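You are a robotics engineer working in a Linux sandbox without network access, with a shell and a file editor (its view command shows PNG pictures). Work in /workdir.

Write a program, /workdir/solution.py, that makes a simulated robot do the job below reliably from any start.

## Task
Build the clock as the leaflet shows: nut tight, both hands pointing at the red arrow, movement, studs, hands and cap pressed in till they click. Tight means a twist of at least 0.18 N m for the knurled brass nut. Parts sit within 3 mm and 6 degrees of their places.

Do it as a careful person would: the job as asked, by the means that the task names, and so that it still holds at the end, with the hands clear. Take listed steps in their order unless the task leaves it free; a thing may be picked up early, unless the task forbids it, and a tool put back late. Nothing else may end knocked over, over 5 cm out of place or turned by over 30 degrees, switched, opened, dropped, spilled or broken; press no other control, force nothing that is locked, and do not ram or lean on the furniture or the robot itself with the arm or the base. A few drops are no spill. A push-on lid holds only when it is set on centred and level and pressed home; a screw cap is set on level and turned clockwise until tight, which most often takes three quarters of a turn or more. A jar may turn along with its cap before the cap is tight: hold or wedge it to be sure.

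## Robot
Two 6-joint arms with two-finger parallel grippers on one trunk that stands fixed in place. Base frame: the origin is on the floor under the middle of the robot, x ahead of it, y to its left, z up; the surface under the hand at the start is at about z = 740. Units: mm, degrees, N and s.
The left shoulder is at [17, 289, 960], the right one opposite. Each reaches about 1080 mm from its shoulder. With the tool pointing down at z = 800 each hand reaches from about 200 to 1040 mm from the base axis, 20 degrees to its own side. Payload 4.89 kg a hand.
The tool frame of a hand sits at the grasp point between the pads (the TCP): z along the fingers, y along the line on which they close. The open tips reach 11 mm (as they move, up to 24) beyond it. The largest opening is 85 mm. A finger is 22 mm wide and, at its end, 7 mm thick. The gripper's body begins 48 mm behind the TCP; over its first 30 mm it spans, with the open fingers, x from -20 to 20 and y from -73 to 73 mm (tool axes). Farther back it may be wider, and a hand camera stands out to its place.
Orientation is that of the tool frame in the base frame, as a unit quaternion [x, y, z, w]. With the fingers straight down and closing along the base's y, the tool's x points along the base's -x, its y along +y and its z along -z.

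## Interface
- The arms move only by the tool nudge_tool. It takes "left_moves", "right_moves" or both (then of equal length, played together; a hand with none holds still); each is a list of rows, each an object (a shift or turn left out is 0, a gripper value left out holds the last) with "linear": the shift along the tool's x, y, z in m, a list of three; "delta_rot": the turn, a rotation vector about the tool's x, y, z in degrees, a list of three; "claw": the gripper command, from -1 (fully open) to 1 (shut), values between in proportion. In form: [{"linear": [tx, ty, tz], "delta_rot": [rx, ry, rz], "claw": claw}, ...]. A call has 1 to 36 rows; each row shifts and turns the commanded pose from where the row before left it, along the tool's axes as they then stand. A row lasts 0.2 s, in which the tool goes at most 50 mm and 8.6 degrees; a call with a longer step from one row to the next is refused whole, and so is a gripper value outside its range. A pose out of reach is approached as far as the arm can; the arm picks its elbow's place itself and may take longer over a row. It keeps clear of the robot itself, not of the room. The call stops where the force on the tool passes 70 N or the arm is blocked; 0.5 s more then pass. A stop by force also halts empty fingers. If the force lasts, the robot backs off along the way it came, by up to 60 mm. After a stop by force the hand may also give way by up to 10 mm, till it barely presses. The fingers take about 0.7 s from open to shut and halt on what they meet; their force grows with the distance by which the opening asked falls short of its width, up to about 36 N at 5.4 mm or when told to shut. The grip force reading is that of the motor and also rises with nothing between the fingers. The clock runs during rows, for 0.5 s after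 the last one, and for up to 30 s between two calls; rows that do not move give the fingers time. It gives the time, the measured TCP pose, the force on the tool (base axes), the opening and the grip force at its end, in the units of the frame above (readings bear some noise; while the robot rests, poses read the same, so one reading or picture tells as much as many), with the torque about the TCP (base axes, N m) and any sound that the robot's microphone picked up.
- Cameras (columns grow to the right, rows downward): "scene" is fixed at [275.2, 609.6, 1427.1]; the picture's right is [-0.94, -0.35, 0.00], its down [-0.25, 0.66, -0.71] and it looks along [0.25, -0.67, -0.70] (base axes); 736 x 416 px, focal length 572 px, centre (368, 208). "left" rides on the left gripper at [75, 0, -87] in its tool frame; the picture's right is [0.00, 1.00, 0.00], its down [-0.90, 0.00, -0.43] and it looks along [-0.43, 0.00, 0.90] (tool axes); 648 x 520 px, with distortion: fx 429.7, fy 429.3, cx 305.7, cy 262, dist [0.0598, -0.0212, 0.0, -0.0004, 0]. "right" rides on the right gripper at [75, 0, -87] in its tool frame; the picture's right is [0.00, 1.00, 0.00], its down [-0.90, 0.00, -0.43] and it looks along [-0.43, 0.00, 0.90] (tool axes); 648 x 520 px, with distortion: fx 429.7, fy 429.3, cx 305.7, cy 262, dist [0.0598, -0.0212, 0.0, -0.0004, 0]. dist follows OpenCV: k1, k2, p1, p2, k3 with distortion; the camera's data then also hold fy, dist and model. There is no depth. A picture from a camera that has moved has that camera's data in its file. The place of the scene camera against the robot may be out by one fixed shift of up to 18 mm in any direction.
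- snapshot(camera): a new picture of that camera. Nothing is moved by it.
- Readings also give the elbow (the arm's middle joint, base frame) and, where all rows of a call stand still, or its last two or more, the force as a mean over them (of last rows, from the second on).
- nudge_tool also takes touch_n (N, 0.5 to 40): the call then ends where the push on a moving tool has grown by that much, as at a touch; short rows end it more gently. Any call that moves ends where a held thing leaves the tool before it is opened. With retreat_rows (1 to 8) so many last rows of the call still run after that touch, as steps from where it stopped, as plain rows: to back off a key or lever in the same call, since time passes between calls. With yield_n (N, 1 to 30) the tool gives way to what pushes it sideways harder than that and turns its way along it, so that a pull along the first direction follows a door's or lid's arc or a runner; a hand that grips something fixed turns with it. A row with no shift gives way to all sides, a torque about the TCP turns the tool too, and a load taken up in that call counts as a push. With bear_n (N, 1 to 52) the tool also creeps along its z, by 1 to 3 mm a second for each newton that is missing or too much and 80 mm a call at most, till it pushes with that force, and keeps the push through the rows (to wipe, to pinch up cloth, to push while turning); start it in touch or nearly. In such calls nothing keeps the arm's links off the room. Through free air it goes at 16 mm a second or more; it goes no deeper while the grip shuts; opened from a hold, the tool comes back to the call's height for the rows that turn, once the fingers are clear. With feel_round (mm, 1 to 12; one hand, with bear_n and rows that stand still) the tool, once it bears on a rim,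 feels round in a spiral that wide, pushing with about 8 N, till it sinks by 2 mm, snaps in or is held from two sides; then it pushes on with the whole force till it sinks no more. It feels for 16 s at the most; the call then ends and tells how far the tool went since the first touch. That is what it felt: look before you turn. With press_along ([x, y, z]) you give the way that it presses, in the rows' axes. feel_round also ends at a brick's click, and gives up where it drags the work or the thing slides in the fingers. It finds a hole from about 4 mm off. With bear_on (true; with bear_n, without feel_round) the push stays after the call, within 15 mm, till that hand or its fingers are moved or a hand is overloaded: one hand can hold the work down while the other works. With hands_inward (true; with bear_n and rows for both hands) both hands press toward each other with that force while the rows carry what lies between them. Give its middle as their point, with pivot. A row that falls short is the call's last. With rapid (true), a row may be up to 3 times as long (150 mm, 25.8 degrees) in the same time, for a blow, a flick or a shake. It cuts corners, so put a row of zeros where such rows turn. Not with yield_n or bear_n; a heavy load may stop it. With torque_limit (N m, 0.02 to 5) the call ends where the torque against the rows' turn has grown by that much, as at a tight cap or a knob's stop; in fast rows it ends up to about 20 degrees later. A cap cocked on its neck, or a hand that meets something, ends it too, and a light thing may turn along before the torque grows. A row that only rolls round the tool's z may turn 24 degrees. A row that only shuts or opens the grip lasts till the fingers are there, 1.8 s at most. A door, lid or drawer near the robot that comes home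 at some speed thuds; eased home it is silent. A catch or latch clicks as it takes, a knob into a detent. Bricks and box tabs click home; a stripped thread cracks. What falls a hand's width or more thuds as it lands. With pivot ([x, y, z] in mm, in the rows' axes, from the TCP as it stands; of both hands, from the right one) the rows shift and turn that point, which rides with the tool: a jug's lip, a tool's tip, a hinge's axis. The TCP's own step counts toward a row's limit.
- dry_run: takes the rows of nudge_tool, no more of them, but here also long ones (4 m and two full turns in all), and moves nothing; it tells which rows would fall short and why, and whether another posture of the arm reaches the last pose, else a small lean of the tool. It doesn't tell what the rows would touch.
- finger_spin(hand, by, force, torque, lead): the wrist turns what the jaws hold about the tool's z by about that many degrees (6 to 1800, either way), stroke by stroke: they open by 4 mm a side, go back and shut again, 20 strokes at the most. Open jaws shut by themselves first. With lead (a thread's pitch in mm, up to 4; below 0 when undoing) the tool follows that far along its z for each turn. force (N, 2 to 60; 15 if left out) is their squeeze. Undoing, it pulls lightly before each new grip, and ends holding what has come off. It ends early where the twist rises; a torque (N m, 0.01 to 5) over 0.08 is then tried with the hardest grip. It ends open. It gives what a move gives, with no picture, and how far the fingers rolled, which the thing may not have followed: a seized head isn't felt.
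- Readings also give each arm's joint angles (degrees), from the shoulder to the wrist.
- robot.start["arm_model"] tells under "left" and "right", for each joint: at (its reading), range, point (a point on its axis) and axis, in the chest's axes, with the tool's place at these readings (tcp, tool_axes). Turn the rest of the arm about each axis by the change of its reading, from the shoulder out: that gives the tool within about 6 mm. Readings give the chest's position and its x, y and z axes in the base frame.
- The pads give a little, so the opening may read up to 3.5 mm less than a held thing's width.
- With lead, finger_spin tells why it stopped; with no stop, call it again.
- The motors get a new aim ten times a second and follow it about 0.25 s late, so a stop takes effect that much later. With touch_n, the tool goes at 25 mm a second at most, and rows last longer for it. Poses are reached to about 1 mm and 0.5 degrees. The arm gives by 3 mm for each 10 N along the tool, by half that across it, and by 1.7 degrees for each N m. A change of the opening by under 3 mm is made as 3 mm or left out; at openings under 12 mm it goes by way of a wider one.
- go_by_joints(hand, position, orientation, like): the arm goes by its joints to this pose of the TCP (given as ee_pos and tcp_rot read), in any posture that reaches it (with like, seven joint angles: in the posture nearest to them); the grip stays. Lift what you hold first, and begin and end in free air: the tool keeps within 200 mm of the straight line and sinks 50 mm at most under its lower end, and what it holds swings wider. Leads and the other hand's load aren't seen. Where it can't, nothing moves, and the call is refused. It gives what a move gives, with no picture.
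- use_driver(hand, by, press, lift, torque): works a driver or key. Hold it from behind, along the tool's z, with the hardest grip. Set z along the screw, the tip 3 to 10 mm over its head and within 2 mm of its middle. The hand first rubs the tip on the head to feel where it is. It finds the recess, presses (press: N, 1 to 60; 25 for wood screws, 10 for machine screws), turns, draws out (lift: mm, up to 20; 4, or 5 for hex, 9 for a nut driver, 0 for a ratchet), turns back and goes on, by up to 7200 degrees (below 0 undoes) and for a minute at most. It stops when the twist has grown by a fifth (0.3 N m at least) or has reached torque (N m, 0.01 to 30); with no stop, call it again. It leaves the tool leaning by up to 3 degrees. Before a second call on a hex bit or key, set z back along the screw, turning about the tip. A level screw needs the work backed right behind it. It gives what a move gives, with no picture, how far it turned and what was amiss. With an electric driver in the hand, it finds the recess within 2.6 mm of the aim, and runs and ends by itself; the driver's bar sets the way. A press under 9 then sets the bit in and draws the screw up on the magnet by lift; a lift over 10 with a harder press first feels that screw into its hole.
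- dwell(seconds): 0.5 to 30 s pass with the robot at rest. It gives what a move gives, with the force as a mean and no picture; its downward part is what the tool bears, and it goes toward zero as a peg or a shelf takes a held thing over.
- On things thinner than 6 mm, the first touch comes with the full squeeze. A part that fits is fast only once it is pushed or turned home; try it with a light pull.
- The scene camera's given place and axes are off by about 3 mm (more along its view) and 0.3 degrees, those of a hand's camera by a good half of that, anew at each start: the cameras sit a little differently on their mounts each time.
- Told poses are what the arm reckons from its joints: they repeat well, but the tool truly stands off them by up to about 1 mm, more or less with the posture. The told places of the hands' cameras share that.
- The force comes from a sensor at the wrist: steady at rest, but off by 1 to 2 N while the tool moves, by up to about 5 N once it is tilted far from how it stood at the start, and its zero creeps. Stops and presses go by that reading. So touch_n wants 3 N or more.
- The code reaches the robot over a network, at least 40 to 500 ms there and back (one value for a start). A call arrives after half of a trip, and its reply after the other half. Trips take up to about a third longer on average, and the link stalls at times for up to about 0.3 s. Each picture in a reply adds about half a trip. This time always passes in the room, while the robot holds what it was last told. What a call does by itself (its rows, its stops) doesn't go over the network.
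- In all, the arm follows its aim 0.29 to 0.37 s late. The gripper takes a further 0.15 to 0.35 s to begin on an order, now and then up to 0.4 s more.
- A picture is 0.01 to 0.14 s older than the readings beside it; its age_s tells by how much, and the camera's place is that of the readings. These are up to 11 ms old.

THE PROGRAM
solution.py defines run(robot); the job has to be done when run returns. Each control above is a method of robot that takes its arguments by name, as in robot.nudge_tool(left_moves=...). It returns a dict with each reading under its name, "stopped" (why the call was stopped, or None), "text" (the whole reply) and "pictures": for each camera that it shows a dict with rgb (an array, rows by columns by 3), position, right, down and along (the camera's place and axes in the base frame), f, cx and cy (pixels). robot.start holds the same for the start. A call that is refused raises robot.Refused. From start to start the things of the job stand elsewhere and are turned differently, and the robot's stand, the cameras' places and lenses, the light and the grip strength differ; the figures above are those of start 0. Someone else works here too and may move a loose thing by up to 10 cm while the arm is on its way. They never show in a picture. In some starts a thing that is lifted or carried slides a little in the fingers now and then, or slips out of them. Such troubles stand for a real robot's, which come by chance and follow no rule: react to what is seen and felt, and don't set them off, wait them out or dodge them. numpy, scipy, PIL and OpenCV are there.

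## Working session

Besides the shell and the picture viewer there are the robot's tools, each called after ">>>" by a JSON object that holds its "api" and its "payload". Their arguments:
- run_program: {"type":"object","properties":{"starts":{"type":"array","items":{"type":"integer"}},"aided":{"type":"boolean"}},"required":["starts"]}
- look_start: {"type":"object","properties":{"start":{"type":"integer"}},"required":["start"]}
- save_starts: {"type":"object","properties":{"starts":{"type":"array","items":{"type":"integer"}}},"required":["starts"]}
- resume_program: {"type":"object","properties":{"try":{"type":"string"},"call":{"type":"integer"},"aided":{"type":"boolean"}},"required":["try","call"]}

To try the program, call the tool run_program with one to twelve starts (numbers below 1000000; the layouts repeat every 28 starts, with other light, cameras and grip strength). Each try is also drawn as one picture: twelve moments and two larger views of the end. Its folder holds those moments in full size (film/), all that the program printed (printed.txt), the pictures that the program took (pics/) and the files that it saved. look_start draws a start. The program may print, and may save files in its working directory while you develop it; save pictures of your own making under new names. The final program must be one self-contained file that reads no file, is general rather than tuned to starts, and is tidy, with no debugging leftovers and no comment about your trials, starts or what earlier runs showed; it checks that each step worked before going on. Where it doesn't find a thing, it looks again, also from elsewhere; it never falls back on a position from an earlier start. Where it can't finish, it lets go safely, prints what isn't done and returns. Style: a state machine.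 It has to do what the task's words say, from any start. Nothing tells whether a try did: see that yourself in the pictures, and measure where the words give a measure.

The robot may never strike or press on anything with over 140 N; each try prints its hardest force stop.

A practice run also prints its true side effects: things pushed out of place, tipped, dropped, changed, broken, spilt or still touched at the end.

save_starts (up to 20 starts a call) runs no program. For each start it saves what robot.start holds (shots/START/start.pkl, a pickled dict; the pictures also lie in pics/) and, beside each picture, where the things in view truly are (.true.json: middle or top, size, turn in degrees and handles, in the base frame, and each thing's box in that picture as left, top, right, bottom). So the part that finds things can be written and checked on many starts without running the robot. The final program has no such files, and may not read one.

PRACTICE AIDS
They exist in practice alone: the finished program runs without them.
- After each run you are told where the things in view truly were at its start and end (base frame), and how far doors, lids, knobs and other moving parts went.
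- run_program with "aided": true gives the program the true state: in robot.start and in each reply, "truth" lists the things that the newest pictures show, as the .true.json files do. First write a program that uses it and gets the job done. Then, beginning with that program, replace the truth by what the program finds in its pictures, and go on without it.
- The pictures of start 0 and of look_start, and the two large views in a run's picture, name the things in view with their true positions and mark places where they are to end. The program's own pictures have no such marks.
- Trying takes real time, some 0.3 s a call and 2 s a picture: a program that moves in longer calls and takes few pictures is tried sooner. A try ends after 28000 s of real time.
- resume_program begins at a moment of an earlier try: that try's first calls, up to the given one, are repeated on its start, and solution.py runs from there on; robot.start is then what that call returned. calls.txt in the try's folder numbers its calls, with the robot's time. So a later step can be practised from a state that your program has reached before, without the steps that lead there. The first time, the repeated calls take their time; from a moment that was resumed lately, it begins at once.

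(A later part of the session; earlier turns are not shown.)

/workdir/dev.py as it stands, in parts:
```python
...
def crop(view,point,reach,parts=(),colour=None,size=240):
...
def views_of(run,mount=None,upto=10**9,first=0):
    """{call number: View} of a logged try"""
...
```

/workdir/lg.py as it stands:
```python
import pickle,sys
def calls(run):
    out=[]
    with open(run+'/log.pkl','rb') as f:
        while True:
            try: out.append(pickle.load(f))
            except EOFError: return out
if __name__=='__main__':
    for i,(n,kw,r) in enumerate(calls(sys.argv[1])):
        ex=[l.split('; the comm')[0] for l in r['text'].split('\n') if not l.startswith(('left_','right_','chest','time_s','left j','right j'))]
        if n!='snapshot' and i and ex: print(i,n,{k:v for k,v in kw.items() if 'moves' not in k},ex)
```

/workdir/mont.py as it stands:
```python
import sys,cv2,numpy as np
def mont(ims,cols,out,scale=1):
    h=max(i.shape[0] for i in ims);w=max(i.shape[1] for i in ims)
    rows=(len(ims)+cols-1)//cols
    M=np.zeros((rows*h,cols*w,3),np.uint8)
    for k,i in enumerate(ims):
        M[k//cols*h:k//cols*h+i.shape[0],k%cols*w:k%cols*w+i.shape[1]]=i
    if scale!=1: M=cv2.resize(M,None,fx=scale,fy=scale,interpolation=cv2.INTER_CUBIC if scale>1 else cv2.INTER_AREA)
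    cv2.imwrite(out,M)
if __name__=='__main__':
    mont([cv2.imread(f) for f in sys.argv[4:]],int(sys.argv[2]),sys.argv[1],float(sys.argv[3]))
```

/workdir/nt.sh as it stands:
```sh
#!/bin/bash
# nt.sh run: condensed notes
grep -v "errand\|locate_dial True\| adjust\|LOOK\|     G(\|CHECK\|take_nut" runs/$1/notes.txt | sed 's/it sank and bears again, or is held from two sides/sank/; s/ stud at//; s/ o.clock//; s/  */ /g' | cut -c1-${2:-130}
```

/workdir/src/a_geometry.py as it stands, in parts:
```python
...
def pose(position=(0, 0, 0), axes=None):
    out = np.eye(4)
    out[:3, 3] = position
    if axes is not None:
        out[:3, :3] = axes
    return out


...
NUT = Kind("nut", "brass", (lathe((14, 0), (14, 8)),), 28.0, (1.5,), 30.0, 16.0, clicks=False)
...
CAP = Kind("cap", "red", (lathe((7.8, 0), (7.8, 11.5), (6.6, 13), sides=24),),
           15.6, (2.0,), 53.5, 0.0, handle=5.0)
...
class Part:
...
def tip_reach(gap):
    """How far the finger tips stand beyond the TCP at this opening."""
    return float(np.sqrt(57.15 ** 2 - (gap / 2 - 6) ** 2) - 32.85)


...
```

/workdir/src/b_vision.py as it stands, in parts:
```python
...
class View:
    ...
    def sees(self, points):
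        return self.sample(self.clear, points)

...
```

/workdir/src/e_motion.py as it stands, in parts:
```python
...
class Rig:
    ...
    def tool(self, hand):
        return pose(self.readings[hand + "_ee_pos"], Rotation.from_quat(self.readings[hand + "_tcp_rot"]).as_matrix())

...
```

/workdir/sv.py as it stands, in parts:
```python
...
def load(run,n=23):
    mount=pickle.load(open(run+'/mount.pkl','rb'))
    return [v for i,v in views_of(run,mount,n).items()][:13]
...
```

```bash
cd /workdir; cat src/g_job.py; cat src/z_dev.py exp/trace.py exp/few.py
```

```text
# ---------------------------------------------------------------- the job

PARK = {hand: pose((430.0, SIDE[hand] * 430.0, 1000.0), tool_axes(0)) for hand in HANDS}
THREAD_PITCH, TIGHT, AIMED_TWIST = 1.5, 0.18, 0.27
PUSH = 28.0
EMPTY_GAP = 1.3
TRIES_PER_STEP = 20


class State(Enum):
    SURVEY = auto()
    CALIBRATE = auto()
    CHOOSE = auto()
    LOOK = auto()
    PICK = auto()
    HAND_OVER = auto()
    SET_ASIDE = auto()
    SET_IN = auto()
    TIGHTEN = auto()
    CHECK = auto()
    PRESS = auto()
    INSPECT = auto()
    RECOVER = auto()
    FINISH = auto()
    DONE = auto()


class Job:
    """The state machine. Each state has a method of its name, which returns the next state."""

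    def __init__(self, robot):
        self.rig, self.bench = Rig(robot), Bench()
        self.planner = Planner(self.rig, self.bench)
        self.home, self.uncalibrated = dict(self.rig.aim), list(HANDS)
        self.surveys, self.tries = 0, dict.fromkeys(LEAFLET + [None], 0)
        self.views, self.grasp = [], None
        self.hand, self.held, self.held_gap = HANDS[0], None, 0.0
        self.unchecked, self.clicks_before = False, 0
        self.faults = []

    def run(self):
        state = State.SURVEY
        while state is not State.DONE:
            if state in (State.CHOOSE, State.RECOVER):
                self.tries[self.step] += 1
                state = state if self.tries[self.step] <= TRIES_PER_STEP else State.FINISH
            try:
                state = getattr(self, state.name.lower())()
            except Trouble as trouble:
                print(f"{self.step or 'inspection'}: {trouble}")
                state = State.DONE if state is State.FINISH else State.RECOVER

    @property
    def step(self):
        return next((step for step in LEAFLET if step not in self.bench.done), None)

    @property
    def clicked(self):
        return self.rig.clicks > self.clicks_before

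    # ------------------------------------------------------------ finding things

    def survey(self):
        """Both hands look over their halves of the table, from other places each time."""
        beside = (230.0, 170.0, 310.0)[self.surveys % 3]
        self.surveys += 1
        self.views = []
        for x, lean in ((430.0, -12.0), (580.0, -12.0), (720.0, -5.0)):
            axes = tool_axes(0, lean)
            self.go({hand: pose((x, SIDE[hand] * beside, 1130.0) - axes @ CAMERA_PLACE, axes) for hand in HANDS},
                    dict.fromkeys(HANDS, FULL_GAP))
            self.views += [self.rig.snapshot(hand) for hand in HANDS]
        self.go({"right": pose((590.0, 0.0, 1040.0), tool_axes(0, -12))})
        self.views.append(self.rig.snapshot("right"))
        self.find_dial(self.views)
        if self.uncalibrated:
            return State.CALIBRATE
        self.bench.take_stock(self.views)
        return State.CHOOSE

    def calibrate(self):
        """Measures how each hand's camera sits on its mount, from the dial's holes."""
        top = carry(self.bench.dial, DIAL_HEIGHT * Z)
        while self.uncalibrated:
            hand, views = self.uncalibrated[-1], []
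            outward = self.rig.arms[hand].outward(top) / 2
            for yaw, lean, distance in ((-45, 0, 250), (0, 18, 230), (45, 0, 250)):
                axes = tool_axes(outward + yaw, lean)
                self.go({hand: pose(top - axes @ (distance * CAMERA_AXIS + CAMERA_PLACE), axes)})
                views.append(self.rig.snapshot(hand))
            self.find_dial(views)
            fix = mount_error(self.bench.dial, views)
            if fix is None:
                raise Trouble(f"the {hand} camera doesn't show the dial's holes well")
            self.rig.mount[self.uncalibrated.pop()] = fix
            self.views += views
        for view in self.views:
            view.correct(self.rig.mount[view.hand])
        self.find_dial(self.views[-6:])
        self.bench.take_stock(self.views)
        return State.CHOOSE

    def choose(self):
        """Settles which hand goes for which part."""
        if self.step is None:
            return State.INSPECT
        if self.unchecked:
            return State.TIGHTEN if self.step.kind is NUT else State.PRESS
        self.grasp = self.planner.errand(self.step)
        if self.grasp is None:
            raise Trouble("none is in sight that can be grasped")
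        self.hand = self.grasp.hand
        return State.LOOK

    def look(self):
        """Takes two close pictures of the part, and plans the grasp anew from them."""
        hand, part = self.hand, self.grasp.part
        self.views = []
        for slant in (42.0, 8.0):
            tool = self.planner.viewpoint(hand, part.middle, slant, 175.0, [part])
            if tool is not None:
                self.go({hand: tool}, {hand: FULL_GAP})
                self.views.append(self.rig.snapshot(hand))
        found = self.bench.look_closer(part, self.views) if self.views else part
        if found is None:
            raise Trouble(f"the {part.kind.name} isn't where it was seen")
        self.bench.refresh(found, self.views)
        grasp = self.planner.grasp(hand, self.step, found)
        if grasp is None or grasp.cost > self.grasp.cost + 15 or self.bench.topmost(found) is not found:
            return State.CHOOSE
        self.grasp = grasp
        return State.PICK

    # ------------------------------------------------------------ moving parts

    def pick(self):
        """Checks from just above that the part is still there, grasps it and lifts it."""
        hand, grasp, rig = self.hand, self.grasp, self.rig
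        self.go({hand: shifted(grasp.tool, STAND_OFF * Z)}, {hand: grasp.opening})
        part = self.bench.adjust(grasp.part, self.views + [rig.snapshot(hand)])
        if part.misfit > GOOD_FIT + 0.1:
            raise Trouble(f"the {part.kind.name} has been moved")
        tool = part.pose @ inverse(grasp.part.pose) @ grasp.tool
        rig.slide(hand, shifted(tool, 30 * Z))
        short = rig.touch(hand, tool)
        if short > 2.5:
            raise Trouble(f"the fingers met something {short:.0f} mm too early")
        if rig.readings["stopped"]:
            rig.rise(hand, 0.8)
        if not -3.6 < rig.grip(hand, 0.0) - grasp.width < 2.5:
            raise Trouble(f"the fingers closed to {rig.gap(hand):.0f} mm, not to {grasp.width:.0f} mm")
        self.bench.loose.remove(grasp.part)
        self.held, self.held_gap = held_by(rig.tool(hand), part), rig.gap(hand)
        rig.rise(hand, STAND_OFF)
        self.check_hold()
        return {Use.SET_IN: State.SET_IN, Use.PASS_ON: State.HAND_OVER, Use.SET_ASIDE: State.SET_ASIDE}[grasp.use]

    def hand_over(self):
        """The other hand takes the part by its top, so that it can set it in from above."""
        giver, taker, kind, rig = self.hand, OTHER[self.hand], self.held.kind, self.rig
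        meeting = self.planner.meeting(giver, self.step, self.held)
        if meeting is None:
            return State.SET_ASIDE
        giving, taking = meeting
        planned = Part(kind, giving @ self.held.pose)
        self.go({giver: giving, taker: shifted(taking, 110 * planned.axis)}, {taker: kind.width + 16})
        rig.slide(taker, shifted(taking, STAND_OFF * planned.axis))
        self.check_hold()
        part = self.held_part_in(rig.snapshot(taker))
        short = rig.touch(taker, part.pose @ inverse(planned.pose) @ taking, 6.0)
        if short > 2.5 or not -3.6 < rig.grip(taker, 0.0) - kind.width < 2.5:
            rig.grip(taker, kind.width + 16)
            rig.slide(taker, shifted(taking, 110 * planned.axis))
            raise Trouble("the other hand didn't get hold of it")
        rig.grip(giver, self.held_gap + 14)
        self.hand, self.held, self.held_gap = taker, held_by(rig.tool(taker), part), rig.gap(taker)
        rig.slide(taker, shifted(rig.aim[taker], 40 * planned.axis), 20.0)
        rig.follow({hand: straight(rig.aim[hand], rig.aim[hand] @ pose(-45 * Z)) for hand in HANDS})
        self.check_hold()
        return State.SET_IN

    def set_aside(self):
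        """Puts the held part down on a free spot, where it is easier to get at."""
        hand, rig = self.hand, self.rig
        tool = self.planner.free_spot(hand, self.held)
        self.go({hand: shifted(tool, 40 * Z)})
        self.check_hold()
        rig.touch(hand, shifted(tool, -6 * Z), 4.0, 4.0)
        self.bench.loose.append(Part(self.held.kind, rig.tool(hand) @ self.held.pose))
        self.let_go()
        return State.CHOOSE

    def set_in(self):
        """Lowers the held part into its seat, and pushes it home if it is one that clicks."""
        hand, step, rig = self.hand, self.step, self.rig
        kind, self.clicks_before = step.kind, rig.clicks
        for width in (2.0, 3.5, 5.0):
            seat = self.sight_seat()
            if seat is None:
                return State.SET_ASIDE
            above = shifted(seat, (step.entry + 8) * Z)
            rig.follow({hand: straight(rig.aim[hand], above, 20.0) + [above]})
            self.check_hold()
            proud = max(0.0, tip_reach(kind.width) - self.held.pose[2, 3]) if kind is WASHER else 0.0
            goal = shifted(seat, (BUSH_TOP - NUT.seat if kind is NUT else proud) * Z)
            rig.touch(hand, shifted(goal, -6 * Z), 7.0, 2.5)
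            self.check_hold()
            if kind in (HOUR, MINUTE):
                self.aim_blade()
            if 2.5 < rig.height_over(hand, goal) < step.entry + 5:
                rig.feel_in(hand, PUSH if kind.clicks else 9.0, width)
            if kind.clicks and not self.clicked and rig.height_over(hand, goal) < 4:
                rig.push(hand, PUSH)
            if self.clicked or rig.height_over(hand, goal) < 3.5:
                self.unchecked = True
                self.let_go()
                return State.TIGHTEN if kind is NUT else State.CHECK
            rig.rise(hand, step.entry + 10)
        raise Trouble("it doesn't go into its seat")

    def tighten(self):
        """Runs the nut down its thread stroke by stroke, and then turns it on while reading the twist."""
        rig = self.rig
        left = self.feel_top()
        if not -2 < left < BUSH_TOP - NUT.seat + 3:
            self.unchecked = False
            raise Trouble("it isn't on its thread")
        hand = self.hand
        rig.rise(hand, 3.0)
        for _ in range(16):
            ahead = self.take_nut(left)
            before, pushed = rig.tool(hand)[2, 3], rig.aim[hand] @ pose(1.5 * Z)
            stiff = rig.follow({hand: [pushed] * 2 + screwed(pushed, ahead, THREAD_PITCH * (left > 1))}, torque_limit=0.12)
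            left -= before - rig.tool(hand)[2, 3]
            if stiff and left > 3.5:
                rig.follow({hand: screwed(rig.aim[hand], rig.arms[hand].roll_range(rig.angles(hand))[0])})
            elif stiff and self.twist_nut():
                self.let_go()
                return State.PRESS
        raise Trouble("it doesn't get tight")

    # ------------------------------------------------------------ checking

    def check(self):
        """A part counts as done where it has clicked, if it is one that clicks, and shows in its seat."""
        step, view = self.step, self.rig.snapshot(self.hand)
        self.locate_dial(view)
        part = self.bench.in_seat(step, [view])
        if part is None or step.kind.clicks and not self.clicked:
            return State.PRESS
        return self.accept()

    def press(self):
        """Feels with the finger tips how high the part sits, and presses one that clicks home."""
        step, rig = self.step, self.rig
        high = self.feel_top()
        if step.kind.clicks and -2 < high < min(step.entry, 8.0) - 1:
            before = rig.tool(self.hand)
            rig.push(self.hand, PUSH + 6)
            high += rig.height_over(self.hand, before)
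        rig.rise(self.hand, 55.0)
        if not -2.5 < high < 1.5:
            self.unchecked = False
            raise Trouble(f"the finger tips find its seat {high:+.0f} mm off its height")
        return self.accept()

    def inspect(self):
        """Looks at the finished clock from two sides; studs or a cap that are missing are set in again."""
        top, views = carry(self.bench.dial, DIAL_HEIGHT * Z), []
        hand = "left" if top[1] > 0 else "right"
        for yaw in (-40, 40):
            axes = tool_axes(self.rig.arms[hand].outward(top) / 2 + yaw)
            self.go({hand: pose(top - axes @ (280 * CAMERA_AXIS + CAMERA_PLACE), axes)}, {hand: FULL_GAP})
            views.append(self.rig.snapshot(hand))
        self.find_dial(views)
        for step in LEAFLET:
            if step.kind.pin or step.kind is CAP:
                if self.bench.in_seat(step, views) is None:
                    self.bench.done.remove(step)
                    self.unchecked = True
                    return State.CHOOSE
        self.faults = [f"the {step} is {abs(askew):.0f} degrees off the arrow" for step in (Step(HOUR), Step(MINUTE))
                       for askew in [self.bench.askew(step, views)] if abs(askew) > 6]
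        return State.FINISH

    def recover(self):
        """Gets the hands clear, puts down what is still held, and starts over from a new survey."""
        self.get_clear()
        return State.SURVEY

    def finish(self):
        """Leaves the hands empty and clear of the clock, and tells what isn't done."""
        missing = [str(step) for step in LEAFLET if step not in self.bench.done] + self.faults
        print("Not done: " + ", ".join(missing) if missing else "The clock is built.")
        self.get_clear()
        self.go(self.home)
        return State.DONE

    # ------------------------------------------------------------ shared moves

    def go(self, goals, gaps=None):
        """Takes hands to poses through free air; a hand without one gets out of the way."""
        solids = [] if self.bench.dial is None else self.bench.solids()
        loads = {self.hand: self.held.points} if self.held else {}
        idle = {hand: PARK[hand] for hand in HANDS
                if hand not in goals and row_count(self.rig.aim[hand], PARK[hand]) > 0.5}
        self.rig.travel({**goals, **idle}, solids, loads, gaps)

    def get_clear(self):
        rig = self.rig
        self.held_gap = rig.gap(self.hand)
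        if self.held_gap < EMPTY_GAP:
            self.held = None
        for hand in HANDS:
            rig.forget_aim(hand)
            if rig.aim[hand][2, 3] < TRAVEL_HEIGHT - 10:
                if self.held is None and rig.readings[hand + "_grasp_force"] > 3:
                    rig.grip(hand, rig.gap(hand) + 8)
                rig.rise(hand, min(60.0, TRAVEL_HEIGHT - rig.aim[hand][2, 3]))
        if self.held is not None:
            self.set_aside()

    def check_hold(self):
        if self.rig.gap(self.hand) < EMPTY_GAP:
            raise Trouble("it slipped out of the fingers")
        if abs(self.rig.gap(self.hand) - self.held_gap) > 1.5:
            raise Trouble("it has shifted in the fingers")

    def let_go(self):
        self.rig.grip(self.hand, max(self.rig.gap(self.hand), self.held.kind.width if self.held else 0) + 10)
        self.held = None
        self.rig.rise(self.hand, 55.0)

    def accept(self):
        seat = self.step.seat(self.bench.dial)
        self.bench.loose = [part for part in self.bench.loose if np.linalg.norm(part.pose[:3, 3] - seat[:3, 3]) > 6]
        self.bench.done.append(self.step)
        self.unchecked = False
        return State.CHOOSE

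    def find_dial(self, views):
        known = self.bench.dial
        dial = find_dial(views, self.bench.filled, bearing(known[:3, 0]) if Step(HOUR) in self.bench.done else None)
        if dial is None:
            raise Trouble("the dial isn't in sight")
        self.bench.dial = dial

    def locate_dial(self, view):
        """Corrects the dial's pose from a close view, and tells whether it shows there."""
        for slack in (3.0, 7.0):
            dial = refine_dial(self.bench.dial, [view], self.bench.filled, slack)
            if dial is not None:
                self.bench.dial = dial
                return True
        return False

    def held_part_in(self, view):
        """The held part where the view shows it, as it may have slid or turned in the fingers."""
        tool = self.rig.tool(self.hand)
        part = Part(self.held.kind, tool @ self.held.pose)
        fingers = [] if view.hand == self.hand else [carry(tool, piece) for piece in finger_pieces(self.rig.gap(self.hand))]
        return self.bench.fit_held(part, view, tool, fingers)

    def sight_seat(self):
        """From over the seat, measures the dial and the held part; gives the tool's pose for seating it."""
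        hand, step, rig = self.hand, self.step, self.rig
        seat = self.planner.seat(hand, step, self.held, (step.kind.width + 10,))
        if seat is None:
            return None
        aside = 45 * seat[:3, 1] * np.sign(-seat[0, 1] or 1) if step.kind in (NUT, MINUTE) else 0 * Z
        for height in (HOVER, HOVER + 60):
            self.go({hand: shifted(seat, (step.entry + height) * Z + aside)})
            self.check_hold()
            view = rig.snapshot(hand)
            if self.locate_dial(view):
                self.held = Part(step.kind, inverse(view.tool) @ self.held_part_in(view).pose)
                return seating(step, self.bench.dial, self.held, seat)
        raise Trouble("the dial isn't where it was")

    def aim_blade(self):
        """Turns a clock hand that touches the spindle till it points at the arrow."""
        hand, rig = self.hand, self.rig
        part = self.held_part_in(rig.snapshot(hand))
        askew = wrapped(bearing(part.pose[:3, 0]) - bearing(self.bench.dial[:3, 0]))
        if abs(askew) > 1.5:
            rig.slide(hand, moved_by(rig.aim[hand], part.pose[:3, 3], np.r_[0, 0, 0, -askew * Z]))

    def feel_top(self):
        """How far over its proper height the finger tips meet the top of the step's part."""
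        step, rig = self.step, self.rig
        self.hand, tool = self.planner.pressing(step, self.hand)
        self.go({self.hand: shifted(tool, 50 * Z)}, {self.hand: step.kind.straddle})
        before = self.bench.dial
        self.locate_dial(rig.snapshot(self.hand))
        tool = self.bench.dial @ inverse(before) @ tool
        rig.slide(self.hand, shifted(tool, 25 * Z))
        return rig.touch(self.hand, shifted(tool, -4 * Z), 4.0) - 4

    def take_nut(self, left):
        """Winds the open hand back and grips the nut, which has so far left to go; gives the roll ahead."""
        hand, rig = self.hand, self.rig
        rig.grip(hand, NUT.width + 10)
        level = NUT.seat + max(left, 0.0) + 2.5 + tip_reach(NUT.width)
        start = pose(carry(self.bench.dial, level * Z), frame(-Z, rig.aim[hand][:3, 0]))
        back, ahead = rig.arms[hand].roll_range(rig.angles(hand))
        rig.follow({hand: straight(rig.aim[hand], start, 10.0) + screwed(start, back)})
        if abs(rig.grip(hand, 0.0) - NUT.width) > 3.6:
            raise Trouble("the fingers don't find the nut")
        return ahead - back

    def twist_nut(self):
        """Turns the seated nut on in small steps, bearing down so that the dial holds; tells whether it is tight."""
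        hand, rig = self.hand, self.rig
        self.take_nut(0.0)
        rig.slide(hand, rig.aim[hand] @ pose(2.5 * Z))
        zero = rig.twist(hand)
        slowly = [rig.aim[hand] @ pose(axes=turn(Z, angle)) for angle in range(2, 73, 2)]
        tight = bool(rig.follow({hand: slowly}, torque_limit=TIGHT + 0.02))
        for _ in range(10):
            rig.follow({hand: [rig.aim[hand] @ pose(axes=turn(Z, 4))] * 3})
            tight = tight or rig.twist(hand) - zero > TIGHT
            if rig.twist(hand) - zero > AIMED_TWIST:
                break
        return tight


def run(robot):
    Job(robot).run()


# ---- development harness (not part of the final program)
import pickle as _pickle, time as _time
np.set_printoptions(precision=2, suppress=True, linewidth=220)
_RESUME = None


class _Recorder:
    def __init__(self, robot):
        self.robot, self.Refused, self.start, self.n = robot, robot.Refused, robot.start, 0
        self.file, self.old = open("log.pkl", "wb"), None
        if _RESUME:
            self.old = open("/workdir/runs/%s/log.pkl" % _RESUME[0], "rb")
            self.start = self.replay("start")
        self.store("start", {}, self.start)

    def replay(self, name):
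        was, _, reply = _pickle.load(self.old)
        assert was == name, "replay differs at call %d: %s, was %s" % (self.n + 1, name, was)
        reply["pictures"] = {c: dict(p, rgb=cv2.imdecode(p["rgb"], 1)) for c, p in reply["pictures"].items()}
        return reply

    def store(self, name, kw, reply):
        out = dict(reply)
        out["pictures"] = {c: dict(p, rgb=cv2.imencode(".png", p["rgb"])[1]) for c, p in reply.get("pictures", {}).items()}
        _pickle.dump((name, kw, out), self.file); self.file.flush()

    def __getattr__(self, name):
        def call(**kw):
            if _RESUME and self.n < _RESUME[1]:
                reply = self.replay(name)
            else:
                reply = getattr(self.robot, name)(**kw)
            self.n += 1
            self.store(name, kw, reply)
            return reply
        return call


_run = run


def run(robot):
    import traceback
    recorder, out, plain = _Recorder(robot), open("notes.txt", "w"), print
    def to_file(*a, **k):
        plain(f"[{recorder.n}]", *a, file=out); out.flush()
    globals()["print"] = to_file
    globals()["_recorder"] = recorder
    t = _time.time()
    try:
        _run(recorder)
    except Exception:
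        to_file(traceback.format_exc())
        plain("CRASH", traceback.format_exc()[-200:])
    plain("real time %.0f s, cpu %.0f s" % (_time.time() - t, _time.process_time()))


def _trace():
    def short(x):
        if isinstance(x, Part): return '%s(%s t%.0f b%.0f m%.2f)' % (x.kind.name[:4], x.pose[:3, 3].round(1), x.tilt, bearing(x.pose[:3, 0] if x.kind.keyed and x.tilt < 20 else x.axis), x.misfit)
        if isinstance(x, Grasp): return 'G(%s %s c%.0f open%.0f lean%.0f %s)' % (x.hand, x.use.name, x.cost, x.opening, angle_between(x.tool[:3, 2], -Z), short(x.part))
        if isinstance(x, float): return '%.2f' % x
        if isinstance(x, np.ndarray) and x.shape == (4, 4): return '%s b%.1f' % (x[:3, 3].round(1), bearing(x[:3, 0]))
        return str(x)[:100]
    def wrap(cls, name, show):
        f = getattr(cls, name)
        def g(self, *a, **k):
            t = _time.process_time()
            r = f(self, *a, **k)
            s = show(self, r, a, k)
            if s: print('   ' + name, s, *(['cpu%.0f' % (_time.process_time() - t)] if _time.process_time() - t > 3 else []))
            return r
        setattr(cls, name, g)
    def state(name):
        f = getattr(Job, name)
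        def g(self):
            if name != 'choose': print(name.upper(), self.step, 't%.0f' % self.rig.readings['time_s'])
            _pickle.dump(self.rig.mount, open('mount.pkl', 'wb'))
            return f(self)
        setattr(Job, name, g)
    for s in State:
        if s is not State.DONE: state(s.name.lower())
    def true(view, p):
        tr = [x for x in getattr(view, 'truth', None) or [] if np.linalg.norm(np.array(x['centre']) - (p.points.min(0) + p.points.max(0)) / 2) < 14 and p.kind.name.split()[0] in x['name']]
        return ' err%s y%.0f t%.0f' % (((p.points.min(0) + p.points.max(0)) / 2 - tr[0]['centre']).round(1), tr[0]['yaw'], tr[0]['tilt']) if tr else ''
    snap = Rig.snapshot
    def snapshot(self, hand):
        v = snap(self, hand); v.truth = self.readings.get('truth'); return v
    Rig.snapshot = snapshot
    wrap(Planner, 'errand', lambda s, r, a, k: short(r))
    wrap(Bench, 'take_stock', lambda s, r, a, k: 'dial ' + short(s.dial) + ' racks %d rest %s n=%d ' % (len(s.racks), s.rest is not None, len(s.loose)) + ' '.join('%s(%.0f,%.0f,%.0f t%.0f m%.2f)' % (p.kind.name[:3], *p.middle - TABLE * Z, p.tilt, p.misfit) for p in s.loose))
    wrap(Bench, 'look_closer', lambda s, r, a, k: short(r) + (true(a[1][-1], r) if r else ''))
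    wrap(Bench, 'fit_held', lambda s, r, a, k: 'moved %s turn %.1f m%.2f' % ((a[2][:3, :3].T @ (r.pose[:3, 3] - a[0].pose[:3, 3])).round(1), np.linalg.norm(turn_vector(r.pose[:3, :3] @ a[0].pose[:3, :3].T)), r.misfit) + true(a[1], r))
    wrap(Bench, 'fit_seat', lambda s, r, a, k: '%s m%.2f d%.1f turn %.1f' % (a[0], r.misfit, level_distance(r.pose[:3, 3], a[0].seat(s.dial)[:3, 3]), wrapped(bearing(r.pose[:3, 0]) - bearing(s.dial[:3, 0]))))
    wrap(Job, 'locate_dial', lambda s, r, a, k: '%s %s' % (r, short(s.bench.dial)))
    wrap(Job, 'twist_nut', lambda s, r, a, k: '%s %.2f' % (r, s.rig.twist(s.hand)))
    wrap(Job, 'take_nut', lambda s, r, a, k: 'left %.1f ahead %.0f z %.1f' % (a[0], r, s.rig.tool(s.hand)[2, 3]))
    wrap(Job, 'feel_top', lambda s, r, a, k: short(r))
    wrap(Rig, 'touch', lambda s, r, a, k: '%.0fN %.1f %s%s' % (a[2] if len(a) > 2 else 5, r, 'stop' if s.readings['stopped'] else '', ''.join(' ' + l for l in s.readings['text'].split('\n') if l.startswith('heard'))))
    wrap(Rig, 'grip', lambda s, r, a, k: '%s %.1f %.0fN' % (a[0], r, s.readings[a[0] + '_grasp_force']) if a[1] == 0 else '')
    wrap(Rig, 'feel_in', lambda s, r, a, k: ' | '.join(l.split('; the comm')[0].split(': ', 1)[-1][:60] for l in s.readings['text'].split('\n') if l.startswith(('the ', 'heard', 'stopped'))) + ' z%.1f' % s.tool(a[0])[2, 3])
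    pick = Job.pick
    def p(self):
        print('    ' + short(self.grasp)); return pick(self)
    Job.pick = p
    adj = Bench.adjust
    def adjust(self, part, views):
        r = adj(self, part, views)
        if len(views) == 3: print('   adjust', (r.pose[:3, 3] - part.pose[:3, 3]).round(1), 'm%.2f' % r.misfit)
        return r
    Bench.adjust = adjust


_trace()
TRIES_PER_STEP = 7
```

```bash
cd /workdir; ls runs | tail -12; cat dev.py plan.py; ./nt.sh 024_start7 200 | tail -30; ./nt.sh 024_start15 200 | tail -24
```

```text
022_start0
022_start16
022_start23
022_start27
023_start0
023_start1
023_start2
023_start7
024_start0
024_start1
024_start15
024_start7
import glob,json,pickle,time,sys
for f in sorted(glob.glob('/workdir/src/[a-y]*.py')): exec(compile(open(f).read(),f,'exec'))
from mont import mont
np.set_printoptions(precision=2,suppress=True,linewidth=200)
def loadview(f,hand,wood=None):
    d=json.load(open(f+'.json')); d['rgb']=cv2.imread(f+'.png')[:,:,::-1].copy()
    return View(d,hand,pose(d['tcp'],Rotation.from_quat(d['rot']).as_matrix()),d['gap'],wood)
def survey_views(run):
    vs=[]
    for h in HANDS:
        first=loadview(f'{run}/{h[0].upper()}0',h)
        vs+=[first]+[loadview(f'{run}/{h[0].upper()}{k}',h,first.wood) for k in (1,2)]
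    return vs
def truth(s): return json.load(open(f'/workdir/shots/{s%28}/pics/000_scene.true.json'))['things']
def crop(view,point,reach,parts=(),colour=None,size=240):
    c=view.project(point);half=reach/view.pixel_size(point);k=size/2/half
    M=np.array([[k,0,size/2-k*c[0]],[0,k,size/2-k*c[1]]])
    im=np.uint8(np.clip(cv2.warpAffine(view.rgb,M,(size,size),flags=cv2.INTER_CUBIC),0,255))[:,:,::-1].copy()
    if colour:
        m=np.uint8(cv2.warpAffine(view.score(colour),M,(size,size),borderValue=-1)>0)
        cv2.drawContours(im,cv2.findContours(m,cv2.RETR_LIST,cv2.CHAIN_APPROX_NONE)[0],-1,(255,255,255),1)
    for p in parts:
        pts=outline(view,[carry(p.pose,q) for q in p.kind.pieces],4/k)
        for q,ok in zip(view.project(pts),view.sees(pts)): cv2.circle(im,tuple(int(round(x)) for x in M@np.r_[q,1]),1,(255,0,0) if ok else (0,255,255),-1)
    return im
from lg import calls
def views_of(run,mount=None,upto=10**9,first=0):
    """{call number: View} of a logged try"""
    out={};wood={};rd={}
    for i,(n,kw,r) in enumerate(calls(run)):
        rd.update(r)
        if i>upto: break
        if n=='snapshot' and kw['camera'] in HANDS and (i>=first or kw['camera'] not in wood):
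            h=kw['camera'];p=dict(r['pictures'][h]);p['rgb']=cv2.imdecode(p['rgb'],1)
            v=View(p,h,pose(rd[h+'_ee_pos'],Rotation.from_quat(rd[h+'_tcp_rot']).as_matrix()),rd[h+'_finger_gap'],wood.get(h));wood[h]=v.wood
            if mount: v.correct(np.array(mount[h]))
            v.truth=r.get('truth');out[i]=v
    return out
from sv import *
class Rob:
    def __init__(s,run): s.start=calls(run)[0][2]
for run in sys.argv[1:]:
    vs=load('runs/'+run); t=time.time()
    b=Bench(); b.dial=find_dial(vs[-6:]); b.take_stock(vs)
    print(run,'t %.1f'%(time.time()-t),' '.join(report(b,int(run.split('start')[1]))))
    rig=Rig(Rob('runs/'+run)); pl=Planner(rig,b)
    for step in LEAFLET:
        for _ in range(3):
            t=time.time(); g=pl.errand(step)
            if g is None: print('  ',step,'NONE'); break
            print('  ',step,g.hand,g.use.name,'c%.0f o%.0f lean%.0f'%(g.cost,g.opening,angle_between(g.tool[:3,2],-Z)),g.part.kind.name,g.part.middle.round(),'t%.0f'%g.part.tilt,'%.1fs'%(time.time()-t),[pl.viewpoint(g.hand,g.part.middle,s,175,[g.part]) is not None for s in (42,8)])
            b.loose.remove(g.part)
            if g.use is not Use.SET_ASIDE: break
            rig.readings[g.hand+'_finger_gap']=g.width
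            held=held_by(g.tool,g.part); tool=pl.free_spot(g.hand,held); b.loose.append(Part(held.kind,tool@held.pose))
        pl.pressing(step,'left')
        b.done.append(step)
[370] SET_ASIDE orange 10 t830
[372] touch 4N 5.8 stop
[378] look_closer oran([532.8 121.4 748. ] t92 b-44 m0.02) err[ 1.6 -1.5 -0.2] y-130 t92
[378] PICK orange 10 t845
[382] touch 5N 0.5 
[383] grip left 6.0 21N
[384] HAND_OVER orange 10 t857
[387] fit_held moved [ 0.2 -0.1 -0.4] turn 0.0 m0.04 err[-0.2 -0.9 2.1] y130 t45
[388] touch 6N 0.1 
[389] grip right 15.2 23N
[392] SET_IN orange 10 t871
[394] fit_held moved [0. 0. 0.] turn 0.0 m0.00 err[0.5 0.4 0.7] y168 t1
[396] touch 7N 13.1 stop
[397] feel_in [-0.2, -0.9, -9.6] | snap | sank z780.7
[400] fit_seat orange 10 m0.08 d0.1 turn 0.0
[400] orange 11: none is in sight that can be grasped
[400] RECOVER orange 11 t890
[401] SURVEY orange 11 t892
[412] take_stock dial [691.2 -23.4 740.8] b107.5 racks 2 rest True n=4 ora(608,-228,14 t0 m0.16) cap(693,-394,7 t0 m0.08) hou(756,-185,20 t0 m0.14) min(756,-230,19 t0 m0.15) cpu5
[416] look_closer oran([ 606.3 -231.8 748.9] t92 b56 m0.14) err[2.2 2.1 0.7] y57 t92
[416] orange 11: none is in sight that can be grasped
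[416] RECOVER orange 11 t923
[416] SURVEY orange 11 t923
[427] take_stock dial [690.8 -23.6 740.9] b107.5 racks 2 rest True n=4 ora(610,-228,8 t92 m0.15) cap(693,-394,7 t0 m0.04) hou(756,-184,19 t0 m0.08) min(756,-229,19 t0 m0.11) cpu3
[427] orange 11: none is in sight that can be grasped
[427] RECOVER orange 11 t942
[427] SURVEY orange 11 t942
[438] take_stock dial [691.1 -23.4 740.8] b107.5 racks 2 rest True n=4 ora(610,-227,8 t92 m0.13) cap(693,-394,7 t0 m0.06) hou(756,-185,20 t0 m0.12) min(756,-230,20 t0 m0.14) cpu5
[438] FINISH orange 11 t964
[438] Not done: orange 11, hour hand, minute hand, cap
[400] fit_held moved [ 0.9 -0.7 1.5] turn 0.0 m0.16 err[-0.3 -1.8 1.5] y107 t48
[401] touch 6N -0.5 
[402] grip right 15.2 30N
[405] SET_IN orange 10 t847
[407] fit_held moved [-1.2 -0.1 3.5] turn 0.0 m0.17 err[ 0. 1.1 -2.5] y146 t3
[409] touch 7N 8.7 stop
[410] feel_in [0.0, -0.5, -0.2] z784.2
[411] touch 28N 20.4 stop heard: snap
[414] fit_seat orange 10 m0.06 d0.3 turn 0.0
[414] orange 11: none is in sight that can be grasped
[414] RECOVER orange 11 t882
[415] SURVEY orange 11 t884
[426] take_stock dial [573.3 46.2 740.6] b90.5 racks 2 rest True n=4 ora(584,318,9 t58 m0.06) cap(540,-266,7 t0 m0.07) hou(771,-123,19 t0 m0.09) min(775,-168,19 t0 m0.10) cpu4
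[426] orange 11: none is in sight that can be grasped
[426] RECOVER orange 11 t900
[426] SURVEY orange 11 t900
[437] take_stock dial [573.6 46.4 740.4] b90.4 racks 2 rest True n=4 ora(584,318,9 t58 m0.04) cap(540,-266,7 t0 m0.03) hou(771,-124,19 t0 m0.08) min(776,-168,19 t0 m0.16) cpu4
[437] orange 11: none is in sight that can be grasped
[437] RECOVER orange 11 t920
[437] SURVEY orange 11 t920
[448] take_stock dial [573.4 46.5 740.5] b90.5 racks 2 rest True n=4 ora(584,318,10 t58 m0.04) cap(541,-266,7 t0 m0.07) hou(772,-123,19 t0 m0.14) min(777,-168,19 t0 m0.15) cpu4
[448] orange 11: none is in sight that can be grasped
[448] FINISH orange 11 t943
[448] Not done: orange 11, hour hand, minute hand, cap
```

```bash
cd /workdir; cat sv.py lg.py mont.py show.py; cat > t.py <<'E'
from dev import *
import pickle
ims=[]
for run,pt,a,b in (('024_start7',(609,-229,748),400,438),('024_start15',(584,318,749),414,448)):
    m=pickle.load(open(f'runs/{run}/mount.pkl','rb'))
    vs=views_of('runs/'+run,m,b,a)
    pt=np.array(pt,float)
    c=sorted([(np.linalg.norm(v.position-pt),i) for i,v in vs.items() if i>=a and v.sees(pt)])
    print(c)
    for _,i in c[:3]: ims.append(crop(vs[i],pt,45,size=360))
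cv2.imwrite('v/m.png',np.vstack([np.hstack(ims[:3]),np.hstack(ims[3:])]))
E
python3 t.py
```

```text
from dev import *
import os
def load(run,n=23):
    mount=pickle.load(open(run+'/mount.pkl','rb'))
    return [v for i,v in views_of(run,mount,n).items()][:13]
def report(b,s):
    T=truth(s); o=[]
    for p in b.loose:
        c=(p.points.min(0)+p.points.max(0))/2
        tt=min(T,key=lambda x:np.linalg.norm(np.array(x['centre'])-c)); d=np.linalg.norm(np.array(tt['centre'])-c)
        o.append('%s(%.0f,%.0f,%.0f t%.0f m%.2f%s)'%(p.kind.name[:3],*c[:2],c[2]-740,p.tilt,p.misfit,'' if d>25 else ' d%.0f'%d+('' if abs(tt['tilt']-p.tilt)<10 else ' WRONG t%d'%tt['tilt'])))
    return o
def draw(b,vs,name):
    ims=[]
    for v in vs:
        im=np.uint8(v.rgb)[:,:,::-1].copy()
        for sol in b.solids():
            if ((sol.points-v.position)@v.axes[:,2]).min()>20: cv2.polylines(im,[cv2.convexHull(np.int32(v.project(sol.points)))],True,(255,0,0),1)
        ims.append(im)
    mont(ims,3,name,0.8)
if __name__=='__main__':
  for run in sys.argv[1:]:
    s=int(run.split('start')[1]); vs=load('runs/'+run)
    t=time.time()
    b=Bench(); b.dial=find_dial(vs[-6:]); b.take_stock(vs)
    print('start',s,'t %.1f'%(time.time()-t),'racks',[(r[:2,3].round().tolist(),round(bearing(r[:3,0]))) for r in b.racks],'rest',None if b.rest is None else b.rest[:2,3].round(),'leaf',[w.points[:2,:2].round().tolist() for w in b.leaflets])
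    o=report(b,s); print('  ',len(o),' '.join(o))
  draw(b,vs[:6],'v/m.png')
import pickle,sys
def calls(run):
    out=[]
    with open(run+'/log.pkl','rb') as f:
        while True:
            try: out.append(pickle.load(f))
            except EOFError: return out
if __name__=='__main__':
    for i,(n,kw,r) in enumerate(calls(sys.argv[1])):
        ex=[l.split('; the comm')[0] for l in r['text'].split('\n') if not l.startswith(('left_','right_','chest','time_s','left j','right j'))]
        if n!='snapshot' and i and ex: print(i,n,{k:v for k,v in kw.items() if 'moves' not in k},ex)
import sys,cv2,numpy as np
def mont(ims,cols,out,scale=1):
    h=max(i.shape[0] for i in ims);w=max(i.shape[1] for i in ims)
    rows=(len(ims)+cols-1)//cols
    M=np.zeros((rows*h,cols*w,3),np.uint8)
    for k,i in enumerate(ims):
        M[k//cols*h:k//cols*h+i.shape[0],k%cols*w:k%cols*w+i.shape[1]]=i
    if scale!=1: M=cv2.resize(M,None,fx=scale,fy=scale,interpolation=cv2.INTER_CUBIC if scale>1 else cv2.INTER_AREA)
    cv2.imwrite(out,M)
if __name__=='__main__':
    mont([cv2.imread(f) for f in sys.argv[4:]],int(sys.argv[2]),sys.argv[1],float(sys.argv[3]))
# show.py run cols scale calls... : pictures of these calls
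import sys,cv2
from lg import calls
from mont import mont
L=calls('runs/'+sys.argv[1]); ims=[]
for c in sys.argv[4:]:
    im=cv2.imdecode(list(L[int(c)][2]['pictures'].values())[0]['rgb'],1)[:,:,::-1].copy()
    cv2.putText(im,c,(10,30),0,1,(0,0,255),2); ims.append(im)
mont(ims,int(sys.argv[2]),'v/m.png',float(sys.argv[3]))
[(np.float64(178.79231216367177), 416), (np.float64(236.76928901690934), 414), (np.float64(379.9611565699184), 433), (np.float64(384.06302955822645), 407), (np.float64(387.95696791206535), 422), (np.float64(417.6915056346687), 430), (np.float64(423.06351540304644), 404), (np.float64(426.3197415974478), 419), (np.float64(457.8775679197565), 412), (np.float64(457.91560324862115), 427), (np.float64(458.0111111988582), 438)]
[(np.float64(378.62593018790193), 420), (np.float64(387.7663022637693), 431), (np.float64(407.076082937422), 442), (np.float64(408.4617432487518), 417), (np.float64(418.0001291296819), 428)]
```

View /workdir/v/m.png

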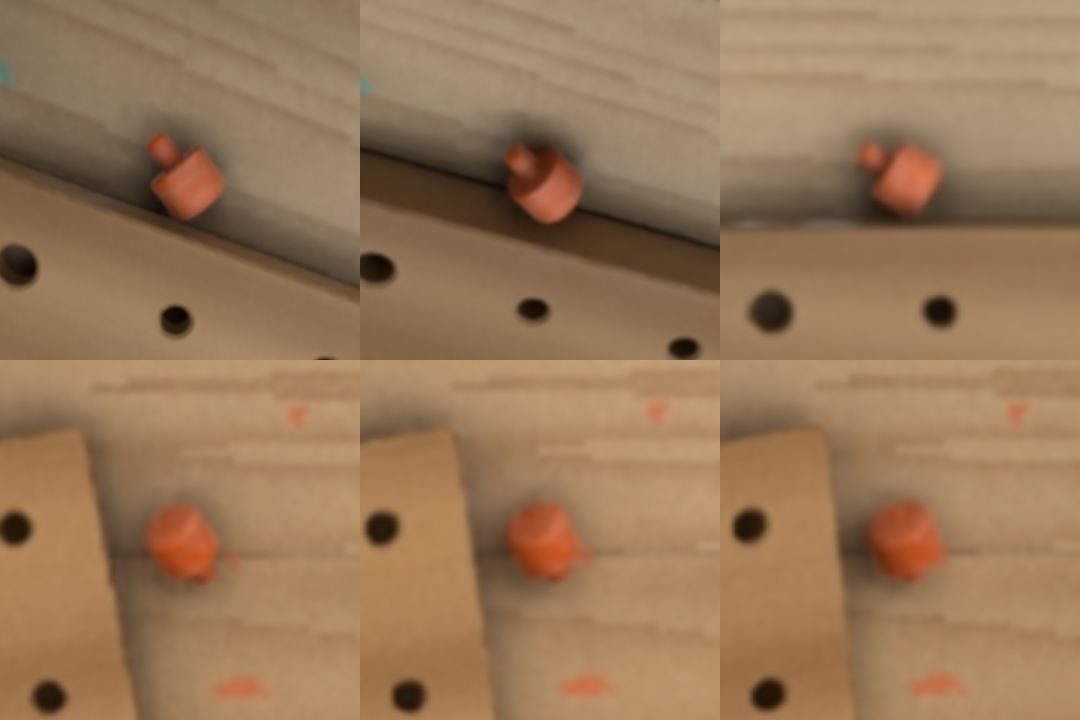

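```bash
cd /workdir; for r in 024_start0 024_start1 024_start7 024_start15; do echo == $r; grep -n -A9 "SET_IN nut" runs/$r/notes.txt | cut -c1-170 | head -14; done; grep -h fit_held runs/024_*/notes.txt | awk '{print}' | sed 's/  */ /g' | awk 'NR%4==0' | cut -c1-110 | head -50
```

```text
== 024_start0
62:[93] SET_IN nut t207
63-[95]    locate_dial True [656.  -21.7 739.9] b-90.8
64-[95]    fit_held moved [-3.7 -0.1  5.3] turn 0.0 m0.13
65-[97]    touch 7N 6.7 stop
66-[99] TIGHTEN nut t221
67-[101]    locate_dial True [656.2 -21.9 739.8] b-90.9
68-[103]    touch 4N 13.0 stop
69-[103]    feel_top 8.97
70-[107]    grip right 28.1 35N
71-[107]    take_nut left 9.0 ahead 326 z 804.9
== 024_start1
58:[85] SET_IN nut t150
59-[87]    locate_dial True [572.4  22.9 739.7] b0.2
60-[87]    fit_held moved [-3.5 -0.4  5.6] turn 0.0 m0.19
61-[89]    touch 7N 6.5 stop
62-[91] TIGHTEN nut t162
63-[93]    locate_dial True [571.9  23.  739.8] b0.2
64-[95]    touch 4N 12.9 stop
65-[95]    feel_top 8.92
66-[99]    grip right 28.0 44N
67-[99]    take_nut left 8.9 ahead 326 z 805.3
== 024_start7
59:[86] SET_IN nut t206
60-[88]    locate_dial True [694.2 -21.6 740.9] b108.9
61-[88]    fit_held moved [-3.8  0.2  5.2] turn 0.0 m0.10
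62-[90]    touch 7N 1.9 
63-[92] TIGHTEN nut t221
64-[94]    locate_dial True [691.7 -21.8 740.8] b108.9
65-[96]    touch 4N 12.3 stop
66-[96]    feel_top 8.30
67-[100]    grip right 27.6 23N
68-[100]    take_nut left 8.3 ahead 326 z 805.3
== 024_start15
62:[93] SET_IN nut t196
63-[95]    locate_dial True [576.5  47.8 740.2] b90.7
64-[95]    fit_held moved [-3.8  0.3  4.7] turn 0.0 m0.07
65-[97]    touch 7N 0.8 stop
66-[99] TIGHTEN nut t209
67-[101]    locate_dial True [575.3  46.6 740.3] b90.7
68-[103]    touch 4N 12.6 stop
69-[103]    feel_top 8.64
70-[107]    grip right 28.0 30N
71-[107]    take_nut left 8.6 ahead 326 z 805.0
[78] fit_held moved [ 0.4 -0.1 0.3] turn 0.0 m0.01 err[-1.1 -0.2 -0.2] y-51 t1
[202] fit_held moved [-0.2 -0.4 0.4] turn 0.0 m0.04 err[ 1.1 -1. -0.9] y-78 t0
[275] fit_held moved [ 0.8 -0.6 -0.1] turn 0.0 m0.06 err[-0.2 0.2 0.7] y132 t45
[349] fit_held moved [ 0.7 -0.5 0.1] turn 0.0 m0.08 err[-0.1 -1. 0.8] y54 t45
[401] fit_held moved [ 0.7 -0.5 -0. ] turn 0.0 m0.09 err[ 0.2 -0.3 -0.1] y80 t44
[467] fit_held moved [-0.3 -0.1 -0.2] turn 0.1 m0.11
[505] fit_held moved [-1.9 -0.3 2.9] turn 0.0 m0.18
[87] fit_held moved [-3.5 -0.4 5.6] turn 0.0 m0.19
[232] fit_held moved [ 0.2 -0.1 1.5] turn 0.0 m0.08 err[ 0.5 -2.8 2.1] y136 t48
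[316] fit_held moved [-0.6 -0.1 -0.3] turn 0.0 m0.11 err[-0.6 -0.5 -0.3] y-92 t4
[379] fit_held moved [ 0.3 -0.2 -0.4] turn 0.0 m0.06 err[-0.3 -2.2 1.7] y69 t45
[446] fit_held moved [0. 0. 0.3] turn 0.0 m0.12 err[-0.1 -2. 1. ] y128 t45
[490] fit_held moved [-0.2 0.1 0. ] turn 0.3 m0.08
[43] fit_held moved [ 0. -0.3 0.4] turn 0.5 m0.19 err[-0.4 -0.4 0.6] y-1 t0
[166] fit_held moved [-0.6 0.2 -0.1] turn 0.0 m0.04 err[-0.1 -0.4 -0.5] y-93 t0
[238] fit_held moved [-0.4 0. -0.2] turn 0.0 m0.02 err[ 0.9 -0.7 -0.7] y-79 t1
[311] fit_held moved [-0.9 -0.7 0.3] turn 0.0 m0.06 err[-0.6 2.8 2.2] y-80 t45
[400] fit_held moved [ 0.9 -0.7 1.5] turn 0.0 m0.16 err[-0.3 -1.8 1.5] y107 t48
[71] fit_held moved [-0.3 0.2 -0.6] turn 0.0 m0.00 err[0.3 1.1 0.6] y-86 t6
[195] fit_held moved [-0.2 -0.5 0.5] turn 0.0 m0.07 err[ 0.6 -0.8 0.8] y-11 t0
[272] fit_held moved [-0.6 -0.2 -0.5] turn 0.0 m0.05 err[ 0.2 -0.1 -0.2] y-119 t1
[328] fit_held moved [-0.2 0.3 0.4] turn 0.0 m0.22 err[0.1 0.7 0.1] y111 t1
[394] fit_held moved [0. 0. 0.] turn 0.0 m0.00 err[0.5 0.4 0.7] y168 t1
```

```bash
cd /workdir; cat ih.py; cat > t.py <<'E'
from dev import *
import pickle
ims=[]
for run,c in (('024_start7',88),('024_start15',95),('024_start0',505)):
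    m=pickle.load(open(f'runs/{run}/mount.pkl','rb'))
    v=views_of('runs/'+run,m,c,c)[c]
    k=NUT if c<100 else CAP
    p=Part(k,v.tool@pose((0,0,tip_reach(k.width)+k.tips[0]),np.diag([1,-1,-1.])))
    q=Part(k,v.tool@pose((-3.8,0.2,5.2+tip_reach(k.width)+k.tips[0]) if k is NUT else (-1.9,-.3,2.9+tip_reach(k.width)+k.tips[0]),np.diag([1,-1,-1.])))
    ims.append(np.vstack([crop(v,p.middle,24,[p],k.colour,size=380),crop(v,p.middle,24,[q],None,size=380)]))
    print([ (t['name'],t['size']) for t in v.truth if 'nut' in t['name']])
cv2.imwrite('v/m.png',np.hstack(ims))
E
python3 t.py
```

```text
# ih.py run a b name hand: true place of a thing in the tool frame
import sys
from dev import *
L=calls('runs/'+sys.argv[1]); a,b,name,h=int(sys.argv[2]),int(sys.argv[3]),sys.argv[4],sys.argv[5]
for i in range(a,b+1):
    n,kw,r=L[i]
    if n=='snapshot': continue
    T=pose(r[h+'_ee_pos'],Rotation.from_quat(r[h+'_tcp_rot']).as_matrix())
    tr=[t for t in r.get('truth') or [] if name in t['name']]
    tr.sort(key=lambda t:np.linalg.norm(np.array(t['centre'])-T[:3,3]))
    print(i,n[:5],'t%.1f'%r['time_s'],T[:3,3].round(),'gap',r[h+'_finger_gap'],*([carry(inverse(T),tr[0]['centre']).round(1),'tilt',tr[0]['tilt'],'yaw %.0f'%wrapped(tr[0]['yaw']-bearing(T[:3,0]))] if tr else []),[l[:60] for l in r['text'].split('\n') if l.startswith(('heard','stopped'))])
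[]
[]
[]
```

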